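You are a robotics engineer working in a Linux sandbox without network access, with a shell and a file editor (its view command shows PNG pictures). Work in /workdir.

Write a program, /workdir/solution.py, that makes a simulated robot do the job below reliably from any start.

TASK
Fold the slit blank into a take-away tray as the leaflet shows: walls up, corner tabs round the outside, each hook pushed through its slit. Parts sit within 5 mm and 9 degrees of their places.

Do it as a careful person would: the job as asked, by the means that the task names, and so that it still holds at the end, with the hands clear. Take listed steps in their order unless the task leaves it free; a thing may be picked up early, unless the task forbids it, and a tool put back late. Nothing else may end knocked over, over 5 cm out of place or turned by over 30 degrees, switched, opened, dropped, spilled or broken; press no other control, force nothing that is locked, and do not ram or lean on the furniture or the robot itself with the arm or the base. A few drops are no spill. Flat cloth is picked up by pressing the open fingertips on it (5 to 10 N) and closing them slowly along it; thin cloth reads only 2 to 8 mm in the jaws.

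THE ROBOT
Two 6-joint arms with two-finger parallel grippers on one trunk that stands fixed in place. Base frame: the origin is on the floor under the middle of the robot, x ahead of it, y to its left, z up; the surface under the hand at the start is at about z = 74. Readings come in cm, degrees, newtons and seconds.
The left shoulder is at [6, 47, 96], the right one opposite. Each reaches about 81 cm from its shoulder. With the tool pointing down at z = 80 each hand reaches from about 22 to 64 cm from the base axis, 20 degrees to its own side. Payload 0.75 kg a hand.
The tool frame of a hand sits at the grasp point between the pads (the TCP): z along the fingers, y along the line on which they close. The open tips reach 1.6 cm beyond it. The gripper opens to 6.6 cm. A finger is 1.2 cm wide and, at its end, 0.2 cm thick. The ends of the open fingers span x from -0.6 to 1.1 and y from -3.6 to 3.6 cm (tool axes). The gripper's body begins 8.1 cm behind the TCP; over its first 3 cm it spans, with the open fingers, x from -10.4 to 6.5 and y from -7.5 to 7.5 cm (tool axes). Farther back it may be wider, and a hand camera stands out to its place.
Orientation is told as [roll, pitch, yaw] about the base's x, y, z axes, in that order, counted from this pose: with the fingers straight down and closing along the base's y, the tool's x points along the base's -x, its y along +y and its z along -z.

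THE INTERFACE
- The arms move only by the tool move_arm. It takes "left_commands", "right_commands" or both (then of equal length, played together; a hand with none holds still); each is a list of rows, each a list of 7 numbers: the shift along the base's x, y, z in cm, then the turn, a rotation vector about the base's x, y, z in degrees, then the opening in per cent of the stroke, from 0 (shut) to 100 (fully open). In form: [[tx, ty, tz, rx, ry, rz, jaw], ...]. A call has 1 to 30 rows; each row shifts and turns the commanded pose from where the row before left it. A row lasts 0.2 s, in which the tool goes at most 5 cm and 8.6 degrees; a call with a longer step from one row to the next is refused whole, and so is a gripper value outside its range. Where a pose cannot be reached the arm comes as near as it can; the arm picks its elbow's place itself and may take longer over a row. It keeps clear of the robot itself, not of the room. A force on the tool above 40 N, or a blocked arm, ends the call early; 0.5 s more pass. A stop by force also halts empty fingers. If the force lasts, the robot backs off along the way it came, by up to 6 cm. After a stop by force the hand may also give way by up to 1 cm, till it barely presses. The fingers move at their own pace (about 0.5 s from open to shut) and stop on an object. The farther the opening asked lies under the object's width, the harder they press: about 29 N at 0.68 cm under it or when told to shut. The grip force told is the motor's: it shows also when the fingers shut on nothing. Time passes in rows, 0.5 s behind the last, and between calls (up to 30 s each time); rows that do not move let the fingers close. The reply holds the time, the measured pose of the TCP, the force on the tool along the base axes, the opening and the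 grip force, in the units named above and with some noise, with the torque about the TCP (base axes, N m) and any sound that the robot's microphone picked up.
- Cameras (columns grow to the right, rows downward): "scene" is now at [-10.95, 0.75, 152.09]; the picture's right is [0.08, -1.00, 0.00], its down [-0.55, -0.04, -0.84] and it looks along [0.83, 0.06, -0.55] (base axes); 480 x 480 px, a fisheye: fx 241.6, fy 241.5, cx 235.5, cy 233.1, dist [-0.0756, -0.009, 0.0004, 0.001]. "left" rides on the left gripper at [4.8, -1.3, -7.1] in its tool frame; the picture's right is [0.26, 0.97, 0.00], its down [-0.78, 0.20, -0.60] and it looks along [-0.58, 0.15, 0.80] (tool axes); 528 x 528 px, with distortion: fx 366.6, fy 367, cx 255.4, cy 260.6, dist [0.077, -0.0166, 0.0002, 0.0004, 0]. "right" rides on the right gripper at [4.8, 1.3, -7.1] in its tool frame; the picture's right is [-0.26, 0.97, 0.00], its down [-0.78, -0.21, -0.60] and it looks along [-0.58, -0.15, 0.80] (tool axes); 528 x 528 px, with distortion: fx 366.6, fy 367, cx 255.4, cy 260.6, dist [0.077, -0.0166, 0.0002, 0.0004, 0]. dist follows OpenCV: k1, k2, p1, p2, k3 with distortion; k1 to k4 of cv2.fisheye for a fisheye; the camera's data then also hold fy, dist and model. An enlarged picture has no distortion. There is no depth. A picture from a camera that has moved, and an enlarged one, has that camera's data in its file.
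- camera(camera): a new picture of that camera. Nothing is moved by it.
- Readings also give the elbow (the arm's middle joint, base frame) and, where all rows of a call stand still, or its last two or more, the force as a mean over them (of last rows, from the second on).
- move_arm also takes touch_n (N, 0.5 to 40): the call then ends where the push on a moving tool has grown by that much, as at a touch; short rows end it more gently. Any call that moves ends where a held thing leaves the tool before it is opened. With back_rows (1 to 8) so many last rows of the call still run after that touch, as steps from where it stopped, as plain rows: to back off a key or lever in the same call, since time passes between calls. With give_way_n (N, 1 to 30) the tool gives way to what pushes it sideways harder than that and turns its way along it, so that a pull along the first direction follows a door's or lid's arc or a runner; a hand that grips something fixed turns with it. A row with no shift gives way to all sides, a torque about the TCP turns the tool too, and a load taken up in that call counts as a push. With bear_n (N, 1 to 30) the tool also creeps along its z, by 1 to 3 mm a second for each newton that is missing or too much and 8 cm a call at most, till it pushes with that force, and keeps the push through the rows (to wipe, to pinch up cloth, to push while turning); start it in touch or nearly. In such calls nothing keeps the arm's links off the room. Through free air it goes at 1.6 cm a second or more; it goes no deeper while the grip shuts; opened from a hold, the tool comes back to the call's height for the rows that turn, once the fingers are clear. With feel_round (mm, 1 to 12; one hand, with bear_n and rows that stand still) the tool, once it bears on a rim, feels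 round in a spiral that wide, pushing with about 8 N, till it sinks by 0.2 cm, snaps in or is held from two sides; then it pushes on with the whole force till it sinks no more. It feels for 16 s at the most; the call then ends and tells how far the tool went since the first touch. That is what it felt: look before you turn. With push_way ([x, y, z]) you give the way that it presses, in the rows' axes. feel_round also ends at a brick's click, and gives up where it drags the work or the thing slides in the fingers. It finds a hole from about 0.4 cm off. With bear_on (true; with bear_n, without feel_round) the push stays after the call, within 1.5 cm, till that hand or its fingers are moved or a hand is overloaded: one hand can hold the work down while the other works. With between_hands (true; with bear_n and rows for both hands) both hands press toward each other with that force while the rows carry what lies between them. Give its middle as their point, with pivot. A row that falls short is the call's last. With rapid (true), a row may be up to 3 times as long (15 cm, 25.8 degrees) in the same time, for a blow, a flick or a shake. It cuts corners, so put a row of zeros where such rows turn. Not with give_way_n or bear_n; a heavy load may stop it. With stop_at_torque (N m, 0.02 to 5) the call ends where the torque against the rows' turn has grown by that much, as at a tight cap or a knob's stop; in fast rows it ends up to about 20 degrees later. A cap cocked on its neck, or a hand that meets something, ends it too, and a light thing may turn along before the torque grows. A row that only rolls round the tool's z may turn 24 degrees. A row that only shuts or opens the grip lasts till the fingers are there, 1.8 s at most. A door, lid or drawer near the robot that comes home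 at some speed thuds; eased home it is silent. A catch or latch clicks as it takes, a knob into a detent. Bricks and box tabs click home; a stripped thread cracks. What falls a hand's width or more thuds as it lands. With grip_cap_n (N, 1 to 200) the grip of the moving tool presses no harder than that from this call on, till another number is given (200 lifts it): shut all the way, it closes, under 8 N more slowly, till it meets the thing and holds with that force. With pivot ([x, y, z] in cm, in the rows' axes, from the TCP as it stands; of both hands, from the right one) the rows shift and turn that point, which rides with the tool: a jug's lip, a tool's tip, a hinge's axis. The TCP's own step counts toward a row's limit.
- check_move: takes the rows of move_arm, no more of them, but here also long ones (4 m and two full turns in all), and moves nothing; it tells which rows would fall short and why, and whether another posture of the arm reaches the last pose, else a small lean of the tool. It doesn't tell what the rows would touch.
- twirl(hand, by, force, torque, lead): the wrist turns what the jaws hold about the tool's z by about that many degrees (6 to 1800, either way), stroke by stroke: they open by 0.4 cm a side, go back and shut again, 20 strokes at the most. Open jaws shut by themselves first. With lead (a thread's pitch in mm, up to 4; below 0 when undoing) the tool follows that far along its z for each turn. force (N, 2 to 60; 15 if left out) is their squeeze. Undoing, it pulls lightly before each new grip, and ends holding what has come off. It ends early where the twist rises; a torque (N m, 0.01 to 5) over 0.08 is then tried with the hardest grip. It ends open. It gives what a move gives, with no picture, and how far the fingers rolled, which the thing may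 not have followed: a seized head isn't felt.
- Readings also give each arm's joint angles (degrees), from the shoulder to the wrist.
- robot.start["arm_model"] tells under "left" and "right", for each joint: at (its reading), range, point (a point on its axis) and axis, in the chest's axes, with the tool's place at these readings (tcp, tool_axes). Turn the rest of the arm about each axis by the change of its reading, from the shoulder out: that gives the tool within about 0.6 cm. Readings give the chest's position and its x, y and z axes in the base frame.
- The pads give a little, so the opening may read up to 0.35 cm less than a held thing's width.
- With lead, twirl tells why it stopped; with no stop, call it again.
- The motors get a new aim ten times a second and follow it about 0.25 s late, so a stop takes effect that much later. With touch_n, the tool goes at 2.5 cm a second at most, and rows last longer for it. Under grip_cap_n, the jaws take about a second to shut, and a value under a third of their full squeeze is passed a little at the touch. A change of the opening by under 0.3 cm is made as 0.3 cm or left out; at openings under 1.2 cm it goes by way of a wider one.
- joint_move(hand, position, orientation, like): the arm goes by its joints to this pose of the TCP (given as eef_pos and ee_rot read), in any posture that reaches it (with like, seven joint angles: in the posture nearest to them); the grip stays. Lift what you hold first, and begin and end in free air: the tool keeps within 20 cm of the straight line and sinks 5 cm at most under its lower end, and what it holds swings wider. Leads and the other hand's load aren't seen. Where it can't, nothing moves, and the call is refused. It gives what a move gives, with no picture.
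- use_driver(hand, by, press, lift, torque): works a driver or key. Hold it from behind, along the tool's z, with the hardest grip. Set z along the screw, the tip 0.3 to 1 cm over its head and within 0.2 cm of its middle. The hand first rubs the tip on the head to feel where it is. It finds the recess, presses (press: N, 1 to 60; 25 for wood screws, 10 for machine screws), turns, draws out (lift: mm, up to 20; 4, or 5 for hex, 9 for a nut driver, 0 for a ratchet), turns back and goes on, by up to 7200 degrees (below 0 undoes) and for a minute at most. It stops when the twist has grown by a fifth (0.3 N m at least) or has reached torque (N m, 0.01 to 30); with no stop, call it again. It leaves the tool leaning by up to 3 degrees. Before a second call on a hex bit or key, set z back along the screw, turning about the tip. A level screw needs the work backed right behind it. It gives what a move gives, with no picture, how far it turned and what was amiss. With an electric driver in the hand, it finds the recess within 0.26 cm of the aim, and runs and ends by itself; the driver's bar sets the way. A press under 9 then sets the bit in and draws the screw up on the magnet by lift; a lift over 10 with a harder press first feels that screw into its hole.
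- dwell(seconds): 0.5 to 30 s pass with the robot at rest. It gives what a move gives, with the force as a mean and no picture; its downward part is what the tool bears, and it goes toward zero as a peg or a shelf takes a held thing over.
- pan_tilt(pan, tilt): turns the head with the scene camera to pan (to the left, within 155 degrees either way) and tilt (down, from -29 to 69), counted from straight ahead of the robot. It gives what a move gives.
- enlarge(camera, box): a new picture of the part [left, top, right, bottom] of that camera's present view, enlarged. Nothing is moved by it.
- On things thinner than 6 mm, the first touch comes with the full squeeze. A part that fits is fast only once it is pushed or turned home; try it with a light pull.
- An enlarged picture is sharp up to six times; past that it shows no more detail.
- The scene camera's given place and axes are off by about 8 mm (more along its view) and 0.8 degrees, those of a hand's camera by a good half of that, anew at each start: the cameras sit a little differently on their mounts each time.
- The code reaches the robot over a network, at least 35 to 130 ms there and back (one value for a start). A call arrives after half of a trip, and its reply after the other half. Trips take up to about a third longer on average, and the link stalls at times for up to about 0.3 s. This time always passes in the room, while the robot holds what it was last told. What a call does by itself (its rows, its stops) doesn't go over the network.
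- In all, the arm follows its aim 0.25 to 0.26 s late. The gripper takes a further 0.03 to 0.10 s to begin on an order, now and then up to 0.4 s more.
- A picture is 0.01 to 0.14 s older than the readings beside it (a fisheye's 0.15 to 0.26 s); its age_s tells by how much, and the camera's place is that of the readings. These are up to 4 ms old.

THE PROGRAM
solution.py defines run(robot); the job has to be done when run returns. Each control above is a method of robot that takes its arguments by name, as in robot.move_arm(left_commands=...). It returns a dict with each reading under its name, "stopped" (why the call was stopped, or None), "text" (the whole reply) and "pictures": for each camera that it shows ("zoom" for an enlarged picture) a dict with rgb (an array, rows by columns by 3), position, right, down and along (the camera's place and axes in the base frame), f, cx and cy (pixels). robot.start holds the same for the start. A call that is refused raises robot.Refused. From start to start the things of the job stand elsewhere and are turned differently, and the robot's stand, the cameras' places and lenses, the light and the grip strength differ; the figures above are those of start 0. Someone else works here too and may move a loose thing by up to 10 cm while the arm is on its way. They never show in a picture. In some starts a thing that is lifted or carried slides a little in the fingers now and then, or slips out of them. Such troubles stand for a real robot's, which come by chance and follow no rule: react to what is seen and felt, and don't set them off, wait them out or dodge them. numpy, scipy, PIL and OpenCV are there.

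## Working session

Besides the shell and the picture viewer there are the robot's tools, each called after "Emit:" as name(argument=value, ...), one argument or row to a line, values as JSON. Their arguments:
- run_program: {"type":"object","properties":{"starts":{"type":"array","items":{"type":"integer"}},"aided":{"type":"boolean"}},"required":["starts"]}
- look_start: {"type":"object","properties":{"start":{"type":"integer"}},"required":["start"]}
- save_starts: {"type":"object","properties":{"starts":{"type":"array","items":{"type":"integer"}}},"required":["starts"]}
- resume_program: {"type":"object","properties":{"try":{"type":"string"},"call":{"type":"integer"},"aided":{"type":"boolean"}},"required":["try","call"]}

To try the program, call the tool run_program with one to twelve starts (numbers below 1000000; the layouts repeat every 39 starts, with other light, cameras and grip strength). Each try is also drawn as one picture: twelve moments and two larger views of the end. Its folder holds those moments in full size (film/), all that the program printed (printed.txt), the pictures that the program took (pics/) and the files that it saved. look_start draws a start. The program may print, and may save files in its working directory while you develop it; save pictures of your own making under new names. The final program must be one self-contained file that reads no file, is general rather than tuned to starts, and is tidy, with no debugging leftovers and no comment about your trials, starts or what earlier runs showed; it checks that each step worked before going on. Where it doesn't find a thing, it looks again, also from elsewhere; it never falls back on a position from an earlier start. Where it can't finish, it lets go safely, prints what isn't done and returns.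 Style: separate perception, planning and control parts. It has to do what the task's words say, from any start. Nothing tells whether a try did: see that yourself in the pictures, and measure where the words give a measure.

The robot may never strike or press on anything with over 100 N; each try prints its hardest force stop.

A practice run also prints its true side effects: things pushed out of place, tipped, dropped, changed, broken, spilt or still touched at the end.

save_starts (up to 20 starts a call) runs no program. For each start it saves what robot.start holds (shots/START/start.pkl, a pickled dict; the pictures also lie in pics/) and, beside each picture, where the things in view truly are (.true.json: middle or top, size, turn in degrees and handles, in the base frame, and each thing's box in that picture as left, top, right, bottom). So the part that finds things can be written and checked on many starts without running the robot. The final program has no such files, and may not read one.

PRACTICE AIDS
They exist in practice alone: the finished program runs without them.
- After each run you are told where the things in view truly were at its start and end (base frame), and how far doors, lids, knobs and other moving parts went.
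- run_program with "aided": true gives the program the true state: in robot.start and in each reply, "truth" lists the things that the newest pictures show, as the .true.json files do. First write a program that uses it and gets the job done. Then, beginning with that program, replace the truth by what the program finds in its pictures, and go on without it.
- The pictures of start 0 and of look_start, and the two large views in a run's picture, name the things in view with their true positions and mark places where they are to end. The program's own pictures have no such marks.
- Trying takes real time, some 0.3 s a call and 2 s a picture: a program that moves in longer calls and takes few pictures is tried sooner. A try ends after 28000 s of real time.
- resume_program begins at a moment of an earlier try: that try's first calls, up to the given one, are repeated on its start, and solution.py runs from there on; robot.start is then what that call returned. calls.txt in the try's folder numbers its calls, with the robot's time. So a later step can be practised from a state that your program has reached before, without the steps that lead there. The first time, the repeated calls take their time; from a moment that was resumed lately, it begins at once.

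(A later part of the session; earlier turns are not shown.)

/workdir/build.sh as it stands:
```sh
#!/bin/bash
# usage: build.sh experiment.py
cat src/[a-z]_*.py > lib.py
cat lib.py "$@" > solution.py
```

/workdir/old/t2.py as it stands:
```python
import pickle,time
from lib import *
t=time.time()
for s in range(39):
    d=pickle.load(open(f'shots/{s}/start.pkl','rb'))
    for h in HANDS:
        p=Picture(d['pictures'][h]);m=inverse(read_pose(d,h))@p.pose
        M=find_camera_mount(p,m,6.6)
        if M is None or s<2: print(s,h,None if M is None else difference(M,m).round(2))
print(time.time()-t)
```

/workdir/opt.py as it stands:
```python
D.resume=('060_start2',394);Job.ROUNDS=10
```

View /workdir/runs/061_start2/film.png

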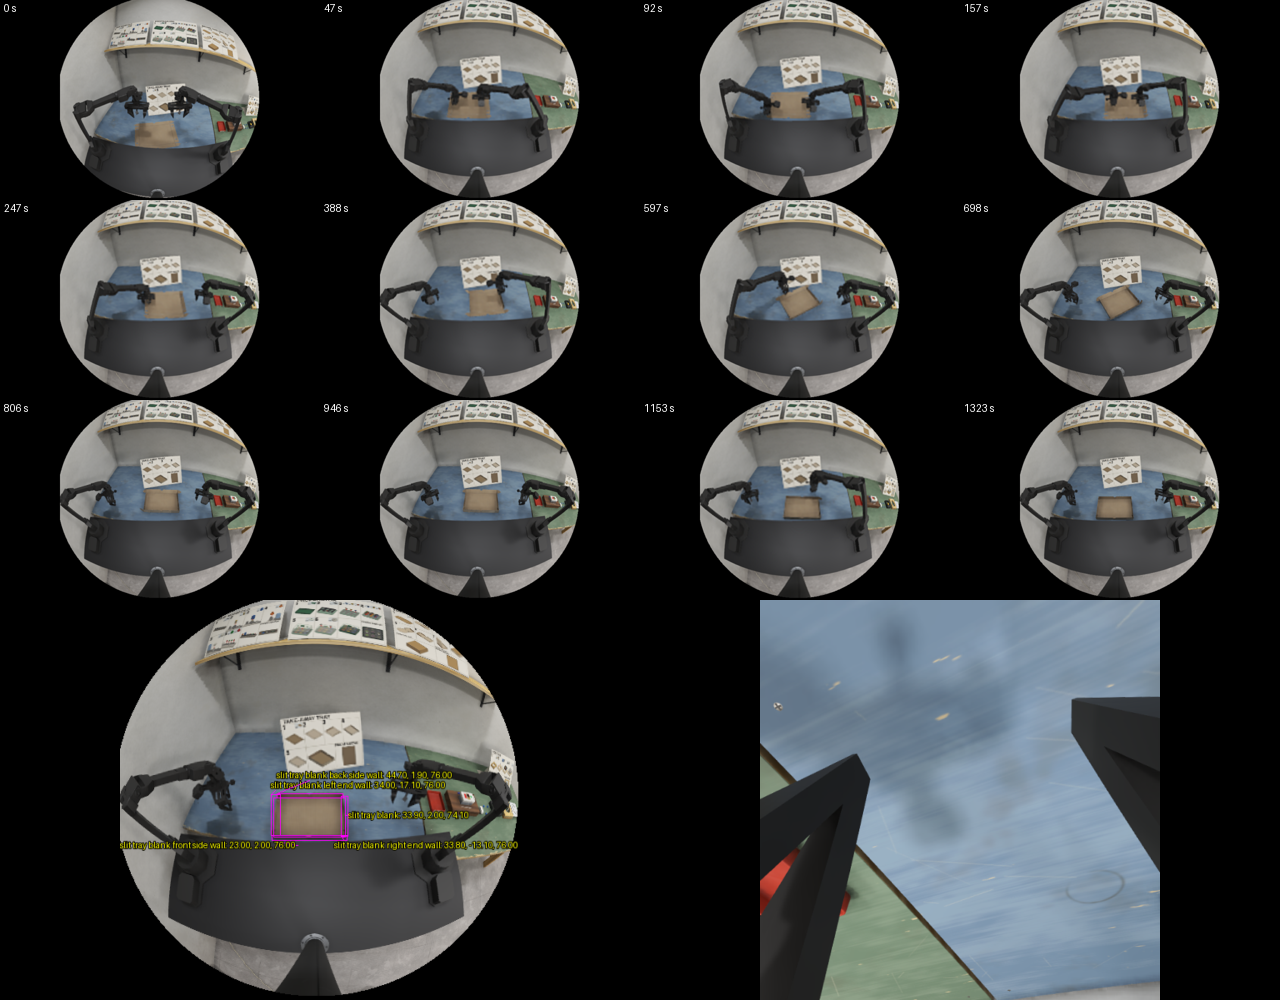

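```bash
cd /workdir && echo "Job.ROUNDS=45" > opt.py; ./build.sh harness.py opt.py; export OMP_NUM_THREADS=1; python3 t2.py 0 5 14 15 1 26
```

```text
5 STUCK ['crease the right end wall', 'crease the left end wall']
14 slides 7 worst -0.6 draw 0.8 _ce_ce(-0.6)o(-0.0)o(-0.0)_cF_cBrrt'u'k'_tuk_tuk_t'uk 6s
15 slides 9 worst -0.4 draw 0.8 _ce(-0.1)_ce(-0.1)o(-0.1)o(-0.1)cF(-0.4)_cBr_rt'(-0.4)u'_t'u__k'_k_t(-0.0)u'kt(-0.0)uk(-0.1) 8s
1 slides 7 worst 0.1 draw 0.0 _ce_ceoo_cB_cFrrt'u'k_tu'k_t'uktu_k 6s
26 slides 6 worst -0.1 draw 0.0 _ce_ce(-0.0)o(-0.0)o(-0.0)cF(-0.0)_cBr_rtu'ktu_t'u'k_t'uk(-0.1)k(-0.1) 5s
```

Emit:
run_program(
  starts=[0,1,3,5,7,14,15,17,24,26,28,31],
  aided=true,
)

```text
start 0: the program ran to its end; ended at 958 s after 643 calls; force stops 0; side effects: none; picture: runs/062_start0/film.png
truly, at the start (base frame, cm): slit tray blank middle [37.1, 12.6, 74.1], turned -69.0 degrees; slit tray blank front right corner tab middle [31.1, -7.8, 74.1], turned to 0.0 degrees (shut 90.0, open 0.0); slit tray blank front side wall middle [25.2, 8.0, 74.1], turned to 0.0 degrees (shut 90.0, open 0.0); slit tray blank front right hook middle [31.9, -9.8, 74.1], turned to 0.0 degrees (shut 90.0, open 0.0); slit tray blank right end wall middle [43.2, -3.2, 74.1], turned to 0.0 degrees (shut 90.0, open 0.0); slit tray blank back left hook middle [42.3, 35.0, 74.1], turned to 0.0 degrees (shut 90.0, open 0.0); slit tray blank back left corner tab middle [43.1, 32.9, 74.1], turned to 0.0 degrees (shut 90.0, open 0.0); slit tray blank left end wall middle [31.0, 28.4, 74.1], turned to 0.0 degrees (shut 90.0, open 0.0); slit tray blank back side wall middle [49.0, 17.2, 74.1], turned to 0.0 degrees (shut 90.0, open 0.0); slit tray blank back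 right corner tab middle [55.2, 1.5, 74.1], turned to 0.0 degrees (shut 90.0, open 0.0); slit tray blank back right hook middle [56.0, -0.5, 74.1], turned to 0.0 degrees (shut 90.0, open 0.0); tray leaflet middle [66.5, 14.8, 87.3], turned -75.0 degrees
truly, at the end (base frame, cm): slit tray blank middle [36.9, -4.1, 74.1], turned -89.0 degrees; slit tray blank front right hook middle [24.3, -22.2, 76.8], turned to -0.0 degrees (shut 90.0, open 0.0); slit tray blank front right corner tab middle [24.2, -20.6, 75.2], turned to 45.1 degrees (shut 90.0, open 0.0); slit tray blank right end wall middle [37.1, -19.2, 76.0], turned to 89.4 degrees (shut 90.0, open 0.0); slit tray blank back right hook middle [44.8, -18.9, 76.1], turned to 93.2 degrees (shut 90.0, open 0.0); slit tray blank front left hook middle [23.9, 14.3, 76.0], turned to -0.0 degrees (shut 90.0, open 0.0); slit tray blank back right corner tab middle [46.4, -19.4, 76.1], turned to 89.8 degrees (shut 90.0, open 0.0); slit tray blank front left corner tab middle [23.8, 12.4, 74.9], turned to 29.1 degrees (shut 90.0, open 0.0); slit tray blank left end wall middle [36.8, 10.9, 76.0], turned to 89.4 degrees (shut 90.0, open 0.0); slit tray blank back left hook middle [44.4, 10.7, 76.1], turned to 88.6 degrees (shut 90.0, open 0.0); slit tray blank back left corner tab middle [46.1, 11.3, 76.1], turned to 90.1 degrees (shut 90.0, open 0.0); slit tray blank front side wall middle [24.1, -4.3, 74.1], turned to 1.2 degrees (shut 90.0, open 0.0); slit tray blank back side wall middle [47.8, -4.0, 76.0], turned to 90.9 degrees (shut 90.0, open 0.0); tray leaflet middle [66.5, 14.8, 87.3], turned -75.0 degrees
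truly, parts that move: slit tray blank front right corner tab turns from 90 (shut) to 0 (open) degrees: 0 at the start, 0 to 84.3 on the way, 45.1 at the end; slit tray blank front side wall turns from 90 (shut) to 0 (open) degrees: 0 at the start, 0 to 1.3 on the way, 1.2 at the end; slit tray blank front right hook turns from 90 (shut) to 0 (open) degrees: 0 at the start, 0 to 0 on the way, -0 at the end; slit tray blank right end wall turns from 90 (shut) to 0 (open) degrees: 0 at the start, -0.3 to 169.7 on the way, 89.4 at the end; slit tray blank back left hook turns from 90 (shut) to 0 (open) degrees: 0 at the start, 0 to 172 on the way, 88.6 at the end; slit tray blank back left corner tab turns from 90 (shut) to 0 (open) degrees: 0 at the start, 0 to 90.2 on the way, 90.1 at the end; slit tray blank left end wall turns from 90 (shut) to 0 (open) degrees: 0 at the start, 0 to 172 on the way, 89.4 at the end; slit tray blank back side wall turns from 90 (shut) to 0 (open) degrees: 0 at the start, 0 to 90.9 on the way, 90.9 at the end
Not done: the front side wall is not upright; the front right hook is not in its slit; the front left hook is not in its slit
END calls 643 pics 75 2272s E+=89 E-=89 S+=91 S-=1 T++=90 T+-=45 T-+=90 T--=29 H++=93 H+-=-0 H-+=89 H--=-0

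start 1: the program ran to its end; ended at 943 s after 669 calls; force stops 0; side effects: none; picture: runs/062_start1/film.png
truly, at the start (base frame, cm): slit tray blank middle [29.6, -2.6, 74.1], turned -107.0 degrees; slit tray blank left end wall middle [34.6, 13.6, 74.1], turned to 0.0 degrees (shut 90.0, open 0.0); slit tray blank back right corner tab middle [37.1, -22.4, 74.1], turned to 0.0 degrees (shut 90.0, open 0.0); slit tray blank back right hook middle [36.4, -24.5, 74.1], turned to 0.0 degrees (shut 90.0, open 0.0); slit tray blank front left corner tab middle [22.2, 17.3, 74.1], turned to 0.0 degrees (shut 90.0, open 0.0); slit tray blank front side wall middle [17.4, 1.2, 74.1], turned to 0.0 degrees (shut 90.0, open 0.0); slit tray blank front left hook middle [22.9, 19.4, 74.1], turned to 0.0 degrees (shut 90.0, open 0.0); slit tray blank right end wall middle [24.7, -18.8, 74.1], turned to 0.0 degrees (shut 90.0, open 0.0); tray leaflet middle [61.1, -18.7, 87.3], turned -88.0 degrees; slit tray blank back left corner tab middle [46.9, 9.7, 74.1], turned to 0.0 degrees (shut 90.0, open 0.0); slit tray blank back side wall middle [41.9, -6.3, 74.1], turned to 0.0 degrees (shut 90.0, open 0.0); slit tray blank back left hook middle [47.5, 11.8, 74.1], turned to 0.0 degrees (shut 90.0, open 0.0)
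truly, at the end (base frame, cm): slit tray blank middle [34.1, 3.6, 74.1], turned -87.0 degrees; slit tray blank left end wall middle [33.4, 18.7, 76.0], turned to 89.4 degrees (shut 90.0, open 0.0); slit tray blank front left hook middle [20.4, 20.9, 76.8], turned to -0.0 degrees (shut 90.0, open 0.0); slit tray blank front left corner tab middle [20.4, 19.3, 75.2], turned to 45.9 degrees (shut 90.0, open 0.0); slit tray blank back left hook middle [41.1, 18.8, 76.1], turned to 90.3 degrees (shut 90.0, open 0.0); slit tray blank back left corner tab middle [42.7, 19.4, 76.1], turned to 90.1 degrees (shut 90.0, open 0.0); slit tray blank front right hook middle [22.2, -15.5, 75.9], turned to 0.0 degrees (shut 90.0, open 0.0); slit tray blank front right corner tab middle [22.0, -13.6, 74.9], turned to 29.2 degrees (shut 90.0, open 0.0); slit tray blank right end wall middle [34.9, -11.4, 76.0], turned to 89.5 degrees (shut 90.0, open 0.0); slit tray blank back right hook middle [42.5, -10.8, 76.1], turned to 92.7 degrees (shut 90.0, open 0.0); slit tray blank back right corner tab middle [44.2, -11.2, 76.1], turned to 90.0 degrees (shut 90.0, open 0.0); tray leaflet middle [61.1, -18.8, 87.3], turned -89.0 degrees; slit tray blank front side wall middle [21.4, 3.0, 74.1], turned to 0.9 degrees (shut 90.0, open 0.0); slit tray blank back side wall middle [45.0, 4.1, 76.0], turned to 90.9 degrees (shut 90.0, open 0.0)
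truly, parts that move: slit tray blank left end wall turns from 90 (shut) to 0 (open) degrees: 0 at the start, 0 to 171.8 on the way, 89.4 at the end; slit tray blank back right corner tab turns from 90 (shut) to 0 (open) degrees: 0 at the start, 0 to 90.4 on the way, 90 at the end; slit tray blank back right hook turns from 90 (shut) to 0 (open) degrees: 0 at the start, 0 to 172 on the way, 92.7 at the end; slit tray blank front left corner tab turns from 90 (shut) to 0 (open) degrees: 0 at the start, 0 to 85.4 on the way, 45.9 at the end; slit tray blank front side wall turns from 90 (shut) to 0 (open) degrees: 0 at the start, 0 to 0.9 on the way, 0.9 at the end; slit tray blank front left hook turns from 90 (shut) to 0 (open) degrees: 0 at the start, 0 to 0 on the way, -0 at the end; slit tray blank right end wall turns from 90 (shut) to 0 (open) degrees: 0 at the start, 0 to 171.2 on the way, 89.5 at the end; slit tray blank back left corner tab turns from 90 (shut) to 0 (open) degrees: 0 at the start, 0 to 90.2 on the way, 90.1 at the end
Not done: the front side wall is not upright; the front right hook is not in its slit; the front left hook is not in its slit
END calls 669 pics 78 2268s E+=90 E-=89 S+=91 S-=1 T++=90 T+-=29 T-+=90 T--=46 H++=93 H+-=0 H-+=90 H--=-0

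start 3: the program ran to its end; ended at 1532 s after 1071 calls; force stops 1, the hardest at 40 N; side effects: none; picture: runs/062_start3/film.png
truly, at the start (base frame, cm): slit tray blank middle [31.4, 0.0, 74.1], turned -108.0 degrees; slit tray blank back right corner tab middle [38.4, -20.1, 74.1], turned to 0.0 degrees (shut 90.0, open 0.0); slit tray blank back right hook middle [37.6, -22.1, 74.1], turned to 0.0 degrees (shut 90.0, open 0.0); tray leaflet middle [57.9, -21.7, 87.3], turned -111.0 degrees; slit tray blank right end wall middle [26.0, -16.1, 74.1], turned to 0.0 degrees (shut 90.0, open 0.0); slit tray blank left end wall middle [36.7, 16.1, 74.1], turned to 0.0 degrees (shut 90.0, open 0.0); slit tray blank back side wall middle [43.5, -4.1, 74.1], turned to 0.0 degrees (shut 90.0, open 0.0); slit tray blank front left corner tab middle [24.4, 20.0, 74.1], turned to 0.0 degrees (shut 90.0, open 0.0); slit tray blank front side wall middle [19.2, 4.0, 74.1], turned to 0.0 degrees (shut 90.0, open 0.0); slit tray blank back left corner tab middle [48.9, 11.9, 74.1], turned to 0.0 degrees (shut 90.0, open 0.0); slit tray blank back left hook middle [49.6, 14.0, 74.1], turned to 0.0 degrees (shut 90.0, open 0.0)
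truly, at the end (base frame, cm): slit tray blank middle [32.4, -0.4, 74.1], turned -90.0 degrees; slit tray blank right end wall middle [32.3, -15.5, 76.0], turned to 89.4 degrees (shut 90.0, open 0.0); slit tray blank left end wall middle [32.5, 14.6, 76.0], turned to 89.4 degrees (shut 90.0, open 0.0); slit tray blank front right hook middle [24.7, -15.2, 76.1], turned to 89.4 degrees (shut 90.0, open 0.0); slit tray blank front right corner tab middle [23.0, -15.7, 76.1], turned to 89.2 degrees (shut 90.0, open 0.0); slit tray blank front left hook middle [24.8, 14.4, 76.1], turned to 93.6 degrees (shut 90.0, open 0.0); slit tray blank front left corner tab middle [23.1, 14.9, 76.1], turned to 89.5 degrees (shut 90.0, open 0.0); slit tray blank back right hook middle [40.0, -15.3, 76.1], turned to 89.4 degrees (shut 90.0, open 0.0); slit tray blank back right corner tab middle [41.7, -15.8, 76.1], turned to 89.8 degrees (shut 90.0, open 0.0); slit tray blank back left hook middle [40.2, 14.3, 76.1], turned to 93.3 degrees (shut 90.0, open 0.0); slit tray blank back left corner tab middle [41.9, 14.8, 76.1], turned to 90.1 degrees (shut 90.0, open 0.0); tray leaflet middle [57.9, -21.7, 87.3], turned -111.0 degrees; slit tray blank front side wall middle [21.5, -0.4, 76.0], turned to 90.4 degrees (shut 90.0, open 0.0); slit tray blank back side wall middle [43.3, -0.5, 76.0], turned to 90.9 degrees (shut 90.0, open 0.0)
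truly, parts that move: slit tray blank back right corner tab turns from 90 (shut) to 0 (open) degrees: 0 at the start, 0 to 90.2 on the way, 89.8 at the end; slit tray blank back right hook turns from 90 (shut) to 0 (open) degrees: 0 at the start, 0 to 172 on the way, 89.4 at the end; slit tray blank right end wall turns from 90 (shut) to 0 (open) degrees: 0 at the start, 0 to 172 on the way, 89.4 at the end; slit tray blank left end wall turns from 90 (shut) to 0 (open) degrees: 0 at the start, -0.1 to 172 on the way, 89.4 at the end; slit tray blank back side wall turns from 90 (shut) to 0 (open) degrees: 0 at the start, 0 to 90.9 on the way, 90.9 at the end; slit tray blank front left corner tab turns from 90 (shut) to 0 (open) degrees: 0 at the start, 0 to 90.1 on the way, 89.5 at the end; slit tray blank front side wall turns from 90 (shut) to 0 (open) degrees: 0 at the start, 0 to 90.9 on the way, 90.4 at the end; slit tray blank back left corner tab turns from 90 (shut) to 0 (open) degrees: 0 at the start, 0 to 90.2 on the way, 90.1 at the end
The tray is folded and all four hooks hold.
END calls 1071 pics 125 3456s E+=89 E-=89 S+=91 S-=90 T++=90 T+-=89 T-+=90 T--=90 H++=89 H+-=89 H-+=93 H--=94

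start 5: the program ran to its end; ended at 1096 s after 745 calls; force stops 0; side effects: none; picture: runs/062_start5/film.png
truly, at the start (base frame, cm): slit tray blank middle [28.1, 0.3, 74.1], turned -79.0 degrees; slit tray blank back left corner tab middle [37.7, 19.3, 74.1], turned to 0.0 degrees (shut 90.0, open 0.0); slit tray blank left end wall middle [25.0, 17.0, 74.1], turned to 0.0 degrees (shut 90.0, open 0.0); slit tray blank back left hook middle [37.3, 21.4, 74.1], turned to 0.0 degrees (shut 90.0, open 0.0); slit tray blank right end wall middle [31.3, -16.3, 74.1], turned to 0.0 degrees (shut 90.0, open 0.0); slit tray blank back side wall middle [40.7, 2.7, 74.1], turned to 0.0 degrees (shut 90.0, open 0.0); slit tray blank back right corner tab middle [43.9, -13.8, 74.1], turned to 0.0 degrees (shut 90.0, open 0.0); tray leaflet middle [58.6, 8.2, 87.3], turned -91.0 degrees; slit tray blank back right hook middle [44.3, -16.0, 74.1], turned to 0.0 degrees (shut 90.0, open 0.0)
truly, at the end (base frame, cm): slit tray blank middle [31.9, -2.2, 74.1], turned -93.0 degrees; slit tray blank right end wall middle [31.1, -17.3, 76.0], turned to 89.4 degrees (shut 90.0, open 0.0); slit tray blank back right hook middle [38.9, -17.4, 76.1], turned to 95.6 degrees (shut 90.0, open 0.0); slit tray blank back right corner tab middle [40.5, -18.0, 76.1], turned to 90.1 degrees (shut 90.0, open 0.0); slit tray blank left end wall middle [32.8, 12.8, 76.0], turned to 89.4 degrees (shut 90.0, open 0.0); slit tray blank back left hook middle [40.5, 12.2, 76.1], turned to 95.4 degrees (shut 90.0, open 0.0); slit tray blank back left corner tab middle [42.1, 12.6, 76.1], turned to 89.8 degrees (shut 90.0, open 0.0); slit tray blank back side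 wall middle [42.8, -2.8, 76.0], turned to 90.9 degrees (shut 90.0, open 0.0); tray leaflet middle [59.2, 8.4, 87.3], turned -90.0 degrees
truly, parts that move: slit tray blank back left corner tab turns from 90 (shut) to 0 (open) degrees: 0 at the start, 0 to 90.2 on the way, 89.8 at the end; slit tray blank left end wall turns from 90 (shut) to 0 (open) degrees: 0 at the start, 0 to 172 on the way, 89.4 at the end; slit tray blank back left hook turns from 90 (shut) to 0 (open) degrees: 0 at the start, 0 to 172 on the way, 95.4 at the end; slit tray blank right end wall turns from 90 (shut) to 0 (open) degrees: 0 at the start, 0 to 170.1 on the way, 89.4 at the end; slit tray blank back side wall turns from 90 (shut) to 0 (open) degrees: 0 at the start, 0 to 90.9 on the way, 90.9 at the end; slit tray blank back right corner tab turns from 90 (shut) to 0 (open) degrees: 0 at the start, 0 to 90.2 on the way, 90.1 at the end; slit tray blank back right hook turns from 90 (shut) to 0 (open) degrees: 0 at the start, 0 to 172 on the way, 95.6 at the end; slit tray blank front side wall turns from 90 (shut) to 0 (open) degrees: 0 at the start, 0 to 0.9 on the way, 0.9 at the end
Not done: the front side wall is not upright; the front right hook is not in its slit; the front left hook is not in its slit
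END calls 745 pics 85 2521s E+=89 E-=89 S+=91 S-=1 T++=90 T+-=29 T-+=90 T--=30 H++=96 H+-=-0 H-+=95 H--=-0

start 7: the program ran to its end; ended at 973 s after 862 calls; force stops 0; side effects: none; picture: runs/062_start7/film.png
truly, at the start (base frame, cm): slit tray blank middle [37.9, -16.8, 74.1], turned -122.0 degrees; slit tray blank right end wall middle [29.0, -31.3, 74.1], turned to 0.0 degrees (shut 90.0, open 0.0); slit tray blank back right corner tab middle [40.1, -37.9, 74.1], turned to 0.0 degrees (shut 90.0, open 0.0); slit tray blank back right hook middle [38.9, -39.8, 74.1], turned to 0.0 degrees (shut 90.0, open 0.0); slit tray blank front left corner tab middle [35.7, 4.3, 74.1], turned to 0.0 degrees (shut 90.0, open 0.0); slit tray blank back side wall middle [48.8, -23.5, 74.1], turned to 0.0 degrees (shut 90.0, open 0.0); slit tray blank front left hook middle [36.9, 6.1, 74.1], turned to 0.0 degrees (shut 90.0, open 0.0); slit tray blank front side wall middle [27.0, -10.2, 74.1], turned to 0.0 degrees (shut 90.0, open 0.0); slit tray blank left end wall middle [46.8, -2.4, 74.1], turned to 0.0 degrees (shut 90.0, open 0.0); tray leaflet middle [66.6, -21.6, 87.3], turned -124.0 degrees; slit tray blank back left corner tab middle [57.7, -9.3, 74.1], turned to 0.0 degrees (shut 90.0, open 0.0); slit tray blank back left hook middle [58.9, -7.4, 74.1], turned to 0.0 degrees (shut 90.0, open 0.0)
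truly, at the end (base frame, cm): slit tray blank middle [43.8, -2.8, 74.1], turned -118.0 degrees; slit tray blank back right hook middle [46.6, -25.2, 76.0], turned to -0.0 degrees (shut 90.0, open 0.0); slit tray blank right end wall middle [36.8, -16.1, 76.0], turned to 89.7 degrees (shut 90.0, open 0.0); slit tray blank front left hook middle [41.2, 20.0, 74.1], turned to -0.0 degrees (shut 90.0, open 0.0); slit tray blank front left corner tab middle [40.2, 18.1, 74.1], turned to 0.0 degrees (shut 90.0, open 0.0); slit tray blank back right corner tab middle [47.5, -23.5, 74.9], turned to 29.8 degrees (shut 90.0, open 0.0); slit tray blank front right hook middle [23.8, -13.2, 76.0], turned to -0.0 degrees (shut 90.0, open 0.0); slit tray blank front right corner tab middle [24.6, -11.5, 74.9], turned to 29.9 degrees (shut 90.0, open 0.0); slit tray blank left end wall middle [50.7, 10.3, 76.0], turned to 97.8 degrees (shut 90.0, open 0.0); slit tray blank front side wall middle [32.5, 3.1, 74.1], turned to 0.6 degrees (shut 90.0, open 0.0); tray leaflet middle [66.6, -21.6, 87.3], turned -124.0 degrees; slit tray blank back side wall middle [55.1, -8.8, 74.1], turned to 0.7 degrees (shut 90.0, open 0.0)
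truly, parts that move: slit tray blank right end wall turns from 90 (shut) to 0 (open) degrees: 0 at the start, 0 to 172 on the way, 89.7 at the end; slit tray blank back right corner tab turns from 90 (shut) to 0 (open) degrees: 0 at the start, 0 to 57.2 on the way, 29.8 at the end; slit tray blank back right hook turns from 90 (shut) to 0 (open) degrees: 0 at the start, 0 to 0 on the way, -0 at the end; slit tray blank front left corner tab turns from 90 (shut) to 0 (open) degrees: 0 at the start, 0 to 0 on the way, 0 at the end; slit tray blank back side wall turns from 90 (shut) to 0 (open) degrees: 0 at the start, 0 to 0.7 on the way, 0.7 at the end; slit tray blank front left hook turns from 90 (shut) to 0 (open) degrees: 0 at the start, 0 to 0 on the way, -0 at the end; slit tray blank front side wall turns from 90 (shut) to 0 (open) degrees: 0 at the start, 0 to 0.6 on the way, 0.6 at the end; slit tray blank left end wall turns from 90 (shut) to 0 (open) degrees: 0 at the start, -0.2 to 172 on the way, 97.8 at the end
Not done: the back side wall is not upright; the front side wall is not upright; the back right hook is not in its slit; the front right hook is not in its slit; the back
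END calls 862 pics 179 1971s E+=90 E-=98 S+=1 S-=1 T++=30 T+-=30 T-+=42 T--=0 H++=-0 H+-=-0 H-+=-0 H--=-0

start 14: the program ran to its end; ended at 1369 s after 893 calls; force stops 0; side effects: none; picture: runs/062_start14/film.png
truly, at the start (base frame, cm): slit tray blank middle [28.9, 12.9, 74.1], turned -95.0 degrees; slit tray blank right end wall middle [27.4, -4.0, 74.1], turned to 0.0 degrees (shut 90.0, open 0.0); slit tray blank back right corner tab middle [40.3, -5.0, 74.1], turned to 0.0 degrees (shut 90.0, open 0.0); slit tray blank back right hook middle [40.1, -7.2, 74.1], turned to 0.0 degrees (shut 90.0, open 0.0); slit tray blank back side wall middle [41.7, 11.7, 74.1], turned to 0.0 degrees (shut 90.0, open 0.0); slit tray blank back left hook middle [43.5, 30.7, 74.1], turned to 0.0 degrees (shut 90.0, open 0.0); slit tray blank back left corner tab middle [43.3, 28.5, 74.1], turned to 0.0 degrees (shut 90.0, open 0.0); slit tray blank left end wall middle [30.5, 29.8, 74.1], turned to 0.0 degrees (shut 90.0, open 0.0); tray leaflet middle [64.3, 24.5, 87.3], turned -107.0 degrees
truly, at the end (base frame, cm): slit tray blank middle [37.5, -2.0, 74.1], turned -72.0 degrees; slit tray blank front right corner tab middle [33.4, -19.5, 76.1], turned to 89.3 degrees (shut 90.0, open 0.0); slit tray blank front right hook middle [34.9, -18.6, 76.1], turned to 92.7 degrees (shut 90.0, open 0.0); slit tray blank right end wall middle [42.2, -16.3, 76.0], turned to 89.8 degrees (shut 90.0, open 0.0); slit tray blank back left corner tab middle [41.5, 15.4, 76.1], turned to 89.8 degrees (shut 90.0, open 0.0); slit tray blank back left hook middle [40.1, 14.4, 76.1], turned to 93.0 degrees (shut 90.0, open 0.0); slit tray blank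 left end wall middle [32.7, 12.3, 76.0], turned to 89.4 degrees (shut 90.0, open 0.0); slit tray blank front left hook middle [25.5, 9.6, 76.1], turned to 94.1 degrees (shut 90.0, open 0.0); slit tray blank front left corner tab middle [23.8, 9.5, 76.1], turned to 89.6 degrees (shut 90.0, open 0.0); slit tray blank back right hook middle [49.4, -13.6, 76.1], turned to 92.4 degrees (shut 90.0, open 0.0); slit tray blank front side wall middle [27.2, -5.5, 76.0], turned to 90.4 degrees (shut 90.0, open 0.0); slit tray blank back right corner tab middle [51.2, -13.6, 76.1], turned to 90.6 degrees (shut 90.0, open 0.0); tray leaflet middle [68.5, 23.6, 87.3], turned -96.0 degrees; slit tray blank back side wall middle [47.8, 1.4, 76.0], turned to 90.9 degrees (shut 90.0, open 0.0)
truly, parts that move: slit tray blank right end wall turns from 90 (shut) to 0 (open) degrees: 0 at the start, 0 to 167.4 on the way, 89.8 at the end; slit tray blank back right corner tab turns from 90 (shut) to 0 (open) degrees: 0 at the start, 0 to 90.6 on the way, 90.6 at the end; slit tray blank back right hook turns from 90 (shut) to 0 (open) degrees: 0 at the start, 0 to 172 on the way, 92.4 at the end; slit tray blank back side wall turns from 90 (shut) to 0 (open) degrees: 0 at the start, 0 to 90.9 on the way, 90.9 at the end; slit tray blank back left hook turns from 90 (shut) to 0 (open) degrees: 0 at the start, 0 to 172 on the way, 93 at the end; slit tray blank back left corner tab turns from 90 (shut) to 0 (open) degrees: 0 at the start, 0 to 90.2 on the way, 89.8 at the end; slit tray blank left end wall turns from 90 (shut) to 0 (open) degrees: 0 at the start, 0 to 172 on the way, 89.4 at the end; slit tray blank front right corner tab turns from 90 (shut) to 0 (open) degrees: 0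 at the start, 0 to 90 on the way, 89.3 at the end
The tray is folded and all four hooks hold.
END calls 893 pics 106 3082s E+=90 E-=89 S+=91 S-=90 T++=91 T+-=89 T-+=90 T--=90 H++=92 H+-=93 H-+=93 H--=94

start 15: the program ran to its end; ended at 1104 s after 783 calls; force stops 0; side effects: none; picture: runs/062_start15/film.png
truly, at the start (base frame, cm): slit tray blank middle [31.5, 3.5, 74.1], turned -94.0 degrees; slit tray blank right end wall middle [30.4, -13.4, 74.1], turned to 0.0 degrees (shut 90.0, open 0.0); slit tray blank back right corner tab middle [43.3, -14.1, 74.1], turned to 0.0 degrees (shut 90.0, open 0.0); slit tray blank back right hook middle [43.2, -16.3, 74.1], turned to 0.0 degrees (shut 90.0, open 0.0); slit tray blank back side wall middle [44.2, 2.7, 74.1], turned to 0.0 degrees (shut 90.0, open 0.0); slit tray blank left end wall middle [32.5, 20.4, 74.1], turned to 0.0 degrees (shut 90.0, open 0.0); tray leaflet middle [59.5, -9.8, 87.3], turned -88.0 degrees; slit tray blank back left corner tab middle [45.4, 19.5, 74.1], turned to 0.0 degrees (shut 90.0, open 0.0); slit tray blank back left hook middle [45.5, 21.7, 74.1], turned to 0.0 degrees (shut 90.0, open 0.0)
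truly, at the end (base frame, cm): slit tray blank middle [34.0, -8.6, 74.1], turned -90.0 degrees; slit tray blank right end wall middle [33.9, -23.7, 76.0], turned to 89.5 degrees (shut 90.0, open 0.0); slit tray blank front right hook middle [21.0, -27.2, 75.8], turned to -0.0 degrees (shut 90.0, open 0.0); slit tray blank front right corner tab middle [21.0, -25.2, 74.8], turned to 26.0 degrees (shut 90.0, open 0.0); slit tray blank back right hook middle [41.6, -23.5, 76.1], turned to 92.3 degrees (shut 90.0, open 0.0); slit tray blank back right corner tab middle [43.3, -24.0, 76.1], turned to 90.0 degrees (shut 90.0, open 0.0); slit tray blank front left hook middle [21.3, 9.3, 76.8], turned to -0.0 degrees (shut 90.0, open 0.0); slit tray blank left end wall middle [34.1, 6.5, 76.0], turned to 89.4 degrees (shut 90.0, open 0.0); slit tray blank front side wall middle [21.2, -8.5, 74.1], turned to 0.9 degrees (shut 90.0, open 0.0); slit tray blank front left corner tab middle [21.2, 7.8, 75.2], turned to 46.2 degrees (shut 90.0, open 0.0); slit tray blank back side wall middle [44.9, -8.7, 76.0], turned to 90.9 degrees (shut 90.0, open 0.0); slit tray blank back left hook middle [41.8, 6.1, 76.1], turned to 92.5 degrees (shut 90.0, open 0.0); slit tray blank back left corner tab middle [43.5, 6.6, 76.1], turned to 90.1 degrees (shut 90.0, open 0.0); tray leaflet middle [59.6, -9.8, 87.3], turned -88.0 degrees
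truly, parts that move: slit tray blank right end wall turns from 90 (shut) to 0 (open) degrees: 0 at the start, 0 to 166.3 on the way, 89.5 at the end; slit tray blank back right corner tab turns from 90 (shut) to 0 (open) degrees: 0 at the start, 0 to 90.4 on the way, 90 at the end; slit tray blank back right hook turns from 90 (shut) to 0 (open) degrees: 0 at the start, 0 to 172 on the way, 92.3 at the end; slit tray blank back side wall turns from 90 (shut) to 0 (open) degrees: 0 at the start, 0 to 90.9 on the way, 90.9 at the end; slit tray blank left end wall turns from 90 (shut) to 0 (open) degrees: 0 at the start, 0 to 172 on the way, 89.4 at the end; slit tray blank back left corner tab turns from 90 (shut) to 0 (open) degrees: 0 at the start, -0.1 to 90.3 on the way, 90.1 at the end; slit tray blank back left hook turns from 90 (shut) to 0 (open) degrees: 0 at the start, -0.1 to 172 on the way, 92.5 at the end; slit tray blank front side wall turns from 90 (shut) to 0 (open) degrees: 0 at the start, 0 to 0.9 on the way, 0.9 at the end
Not done: the front side wall is not upright; the front right hook is not in its slit; the front left hook is not in its slit
END calls 783 pics 88 2554s E+=90 E-=89 S+=91 S-=1 T++=90 T+-=26 T-+=90 T--=46 H++=92 H+-=-0 H-+=92 H--=-0

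start 17: the program ran to its end; ended at 854 s after 612 calls; force stops 0; side effects: none; picture: runs/062_start17/film.png
truly, at the start (base frame, cm): slit tray blank middle [35.0, -1.8, 74.1], turned -116.0 degrees; slit tray blank back right corner tab middle [39.0, -22.6, 74.1], turned to 0.0 degrees (shut 90.0, open 0.0); tray leaflet middle [58.6, -20.7, 87.3], turned -100.0 degrees; slit tray blank back right hook middle [38.0, -24.5, 74.1], turned to 0.0 degrees (shut 90.0, open 0.0); slit tray blank right end wall middle [27.4, -16.9, 74.1], turned to 0.0 degrees (shut 90.0, open 0.0); slit tray blank back side wall middle [46.4, -7.5, 74.1], turned to 0.0 degrees (shut 90.0, open 0.0); slit tray blank front left corner tab middle [30.9, 19.1, 74.1], turned to 0.0 degrees (shut 90.0, open 0.0); slit tray blank front left hook middle [31.9, 21.0, 74.1], turned to 0.0 degrees (shut 90.0, open 0.0); slit tray blank left end wall middle [42.5, 13.4, 74.1], turned to 0.0 degrees (shut 90.0, open 0.0); slit tray blank front side wall middle [23.5, 3.9, 74.1], turned to 0.0 degrees (shut 90.0, open 0.0); slit tray blank back left corner tab middle [54.0, 7.5, 74.1], turned to 0.0 degrees (shut 90.0, open 0.0); slit tray blank back left hook middle [55.0, 9.5, 74.1], turned to 0.0 degrees (shut 90.0, open 0.0)
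truly, at the end (base frame, cm): slit tray blank middle [34.7, 2.9, 74.1], turned -92.0 degrees; slit tray blank front left hook middle [22.7, 21.7, 76.4], turned to -0.0 degrees (shut 90.0, open 0.0); slit tray blank left end wall middle [35.4, 18.0, 76.0], turned to 89.5 degrees (shut 90.0, open 0.0); slit tray blank front left corner tab middle [22.5, 20.0, 75.1], turned to 38.3 degrees (shut 90.0, open 0.0); slit tray blank back left hook middle [43.0, 17.4, 76.1], turned to 93.9 degrees (shut 90.0, open 0.0); slit tray blank front right hook middle [21.1, -15.1, 76.0], turned to -0.0 degrees (shut 90.0, open 0.0); slit tray blank back left corner tab middle [44.7, 17.8, 76.1], turned to 90.3 degrees (shut 90.0, open 0.0); slit tray blank right end wall middle [34.1, -12.1, 76.0], turned to 89.6 degrees (shut 90.0, open 0.0); slit tray blank front right corner tab middle [21.1, -13.1, 74.9], turned to 29.3 degrees (shut 90.0, open 0.0); slit tray blank back right hook middle [41.8, -12.2, 76.1], turned to 90.4 degrees (shut 90.0, open 0.0); slit tray blank back right corner tab middle [43.4, -12.7, 76.1], turned to 90.2 degrees (shut 90.0, open 0.0); tray leaflet middle [58.6, -20.7, 87.3], turned -100.0 degrees; slit tray blank front side wall middle [22.0, 3.5, 74.2], turned to 1.2 degrees (shut 90.0, open 0.0); slit tray blank back side wall middle [45.6, 2.5, 76.0], turned to 90.9 degrees (shut 90.0, open 0.0)
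truly, parts that move: slit tray blank back right corner tab turns from 90 (shut) to 0 (open) degrees: 0 at the start, 0 to 90.5 on the way, 90.2 at the end; slit tray blank back right hook turns from 90 (shut) to 0 (open) degrees: 0 at the start, 0 to 172 on the way, 90.4 at the end; slit tray blank right end wall turns from 90 (shut) to 0 (open) degrees: 0 at the start, 0 to 166 on the way, 89.6 at the end; slit tray blank back side wall turns from 90 (shut) to 0 (open) degrees: 0 at the start, 0 to 90.9 on the way, 90.9 at the end; slit tray blank front left corner tab turns from 90 (shut) to 0 (open) degrees: 0 at the start, 0 to 72.7 on the way, 38.3 at the end; slit tray blank front left hook turns from 90 (shut) to 0 (open) degrees: 0 at the start, 0 to 0 on the way, -0 at the end; slit tray blank left end wall turns from 90 (shut) to 0 (open) degrees: 0 at the start, -0.2 to 168.9 on the way, 89.5 at the end; slit tray blank front side wall turns from 90 (shut) to 0 (open) degrees: 0 at the start, 0 to 1.6 on the way, 1.2 at the end
Not done: the front side wall is not upright; the front right hook is not in its slit; the front left hook is not in its slit
END calls 612 pics 72 2125s E+=90 E-=90 S+=91 S-=1 T++=90 T+-=29 T-+=90 T--=38 H++=90 H+-=-0 H-+=94 H--=-0

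start 24: the program ran to its end; ended at 1402 s after 913 calls; force stops 0; side effects: none; picture: runs/062_start24/film.png
truly, at the start (base frame, cm): slit tray blank middle [45.3, 0.8, 74.1], turned -90.0 degrees; slit tray blank front left corner tab middle [32.3, 17.6, 74.1], turned to 0.0 degrees (shut 90.0, open 0.0); slit tray blank front left hook middle [32.3, 19.8, 74.1], turned to 0.0 degrees (shut 90.0, open 0.0); slit tray blank front side wall middle [32.6, 0.8, 74.1], turned to 0.0 degrees (shut 90.0, open 0.0); slit tray blank left end wall middle [45.2, 17.8, 74.1], turned to 0.0 degrees (shut 90.0, open 0.0); slit tray blank front right corner tab middle [32.5, -16.0, 74.1], turned to 0.0 degrees (shut 90.0, open 0.0); slit tray blank front right hook middle [32.6, -18.2, 74.1], turned to 0.0 degrees (shut 90.0, open 0.0); slit tray blank right end wall middle [45.4, -16.1, 74.1], turned to 0.0 degrees (shut 90.0, open 0.0); slit tray blank back left corner tab middle [58.2, 17.7, 74.1], turned to 0.0 degrees (shut 90.0, open 0.0); slit tray blank back left hook middle [58.1, 19.9, 74.1], turned to 0.0 degrees (shut 90.0, open 0.0); slit tray blank back side wall middle [58.1, 0.9, 74.1], turned to 0.0 degrees (shut 90.0, open 0.0); slit tray blank back right corner tab middle [58.4, -15.9, 74.1], turned to 0.0 degrees (shut 90.0, open 0.0); slit tray blank back right hook middle [58.4, -18.1, 74.1], turned to 0.0 degrees (shut 90.0, open 0.0)
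truly, at the end (base frame, cm): slit tray blank middle [38.5, -2.0, 74.1], turned -78.0 degrees; slit tray blank front right corner tab middle [32.4, -18.9, 76.2], turned to 89.5 degrees (shut 90.0, open 0.0); slit tray blank front right hook middle [34.0, -18.1, 76.2], turned to 90.5 degrees (shut 90.0, open 0.0); slit tray blank front left hook middle [26.5, 13.9, 76.1], turned to -0.0 degrees (shut 90.0, open 0.0); slit tray blank right end wall middle [41.6, -16.8, 76.0], turned to 89.4 degrees (shut 90.0, open 0.0); slit tray blank left end wall middle [35.4, 12.7, 76.0], turned to 89.4 degrees (shut 90.0, open 0.0); slit tray blank front left corner tab middle [25.4, 12.0, 76.2], turned to 41.8 degrees (shut 90.0, open 0.0); slit tray blank back left hook middle [43.0, 14.0, 76.1], turned to 92.6 degrees (shut 90.0, open 0.0); slit tray blank back left corner tab middle [44.5, 14.9, 76.1], turned to 89.8 degrees (shut 90.0, open 0.0); slit tray blank back right hook middle [49.0, -15.0, 76.1], turned to 90.5 degrees (shut 90.0, open 0.0); slit tray blank back right corner tab middle [50.8, -15.1, 76.1], turned to 90.1 degrees (shut 90.0, open 0.0); slit tray blank front side wall middle [27.8, -4.3, 76.0], turned to 89.2 degrees (shut 90.0, open 0.0); slit tray blank back side wall middle [49.1, 0.2, 76.0], turned to 90.9 degrees (shut 90.0, open 0.0)
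truly, parts that move: slit tray blank front left corner tab turns from 90 (shut) to 0 (open) degrees: 0 at the start, -0.1 to 78.7 on the way, 41.8 at the end; slit tray blank front left hook turns from 90 (shut) to 0 (open) degrees: 0 at the start, 0 to 0 on the way, -0 at the end; slit tray blank front side wall turns from 90 (shut) to 0 (open) degrees: 0 at the start, 0 to 90.9 on the way, 89.2 at the end; slit tray blank left end wall turns from 90 (shut) to 0 (open) degrees: 0 at the start, 0 to 170.7 on the way, 89.4 at the end; slit tray blank front right corner tab turns from 90 (shut) to 0 (open) degrees: 0 at the start, 0 to 90.2 on the way, 89.5 at the end; slit tray blank front right hook turns from 90 (shut) to 0 (open) degrees: 0 at the start, 0 to 172 on the way, 90.5 at the end; slit tray blank right end wall turns from 90 (shut) to 0 (open) degrees: 0 at the start, 0 to 172 on the way, 89.4 at the end; slit tray blank back left corner tab turns from 90 (shut) to 0 (open) degrees: 0 at the start, 0 to 90.2 on the way, 89.8 at the end
Not done: the front left hook is not in its slit
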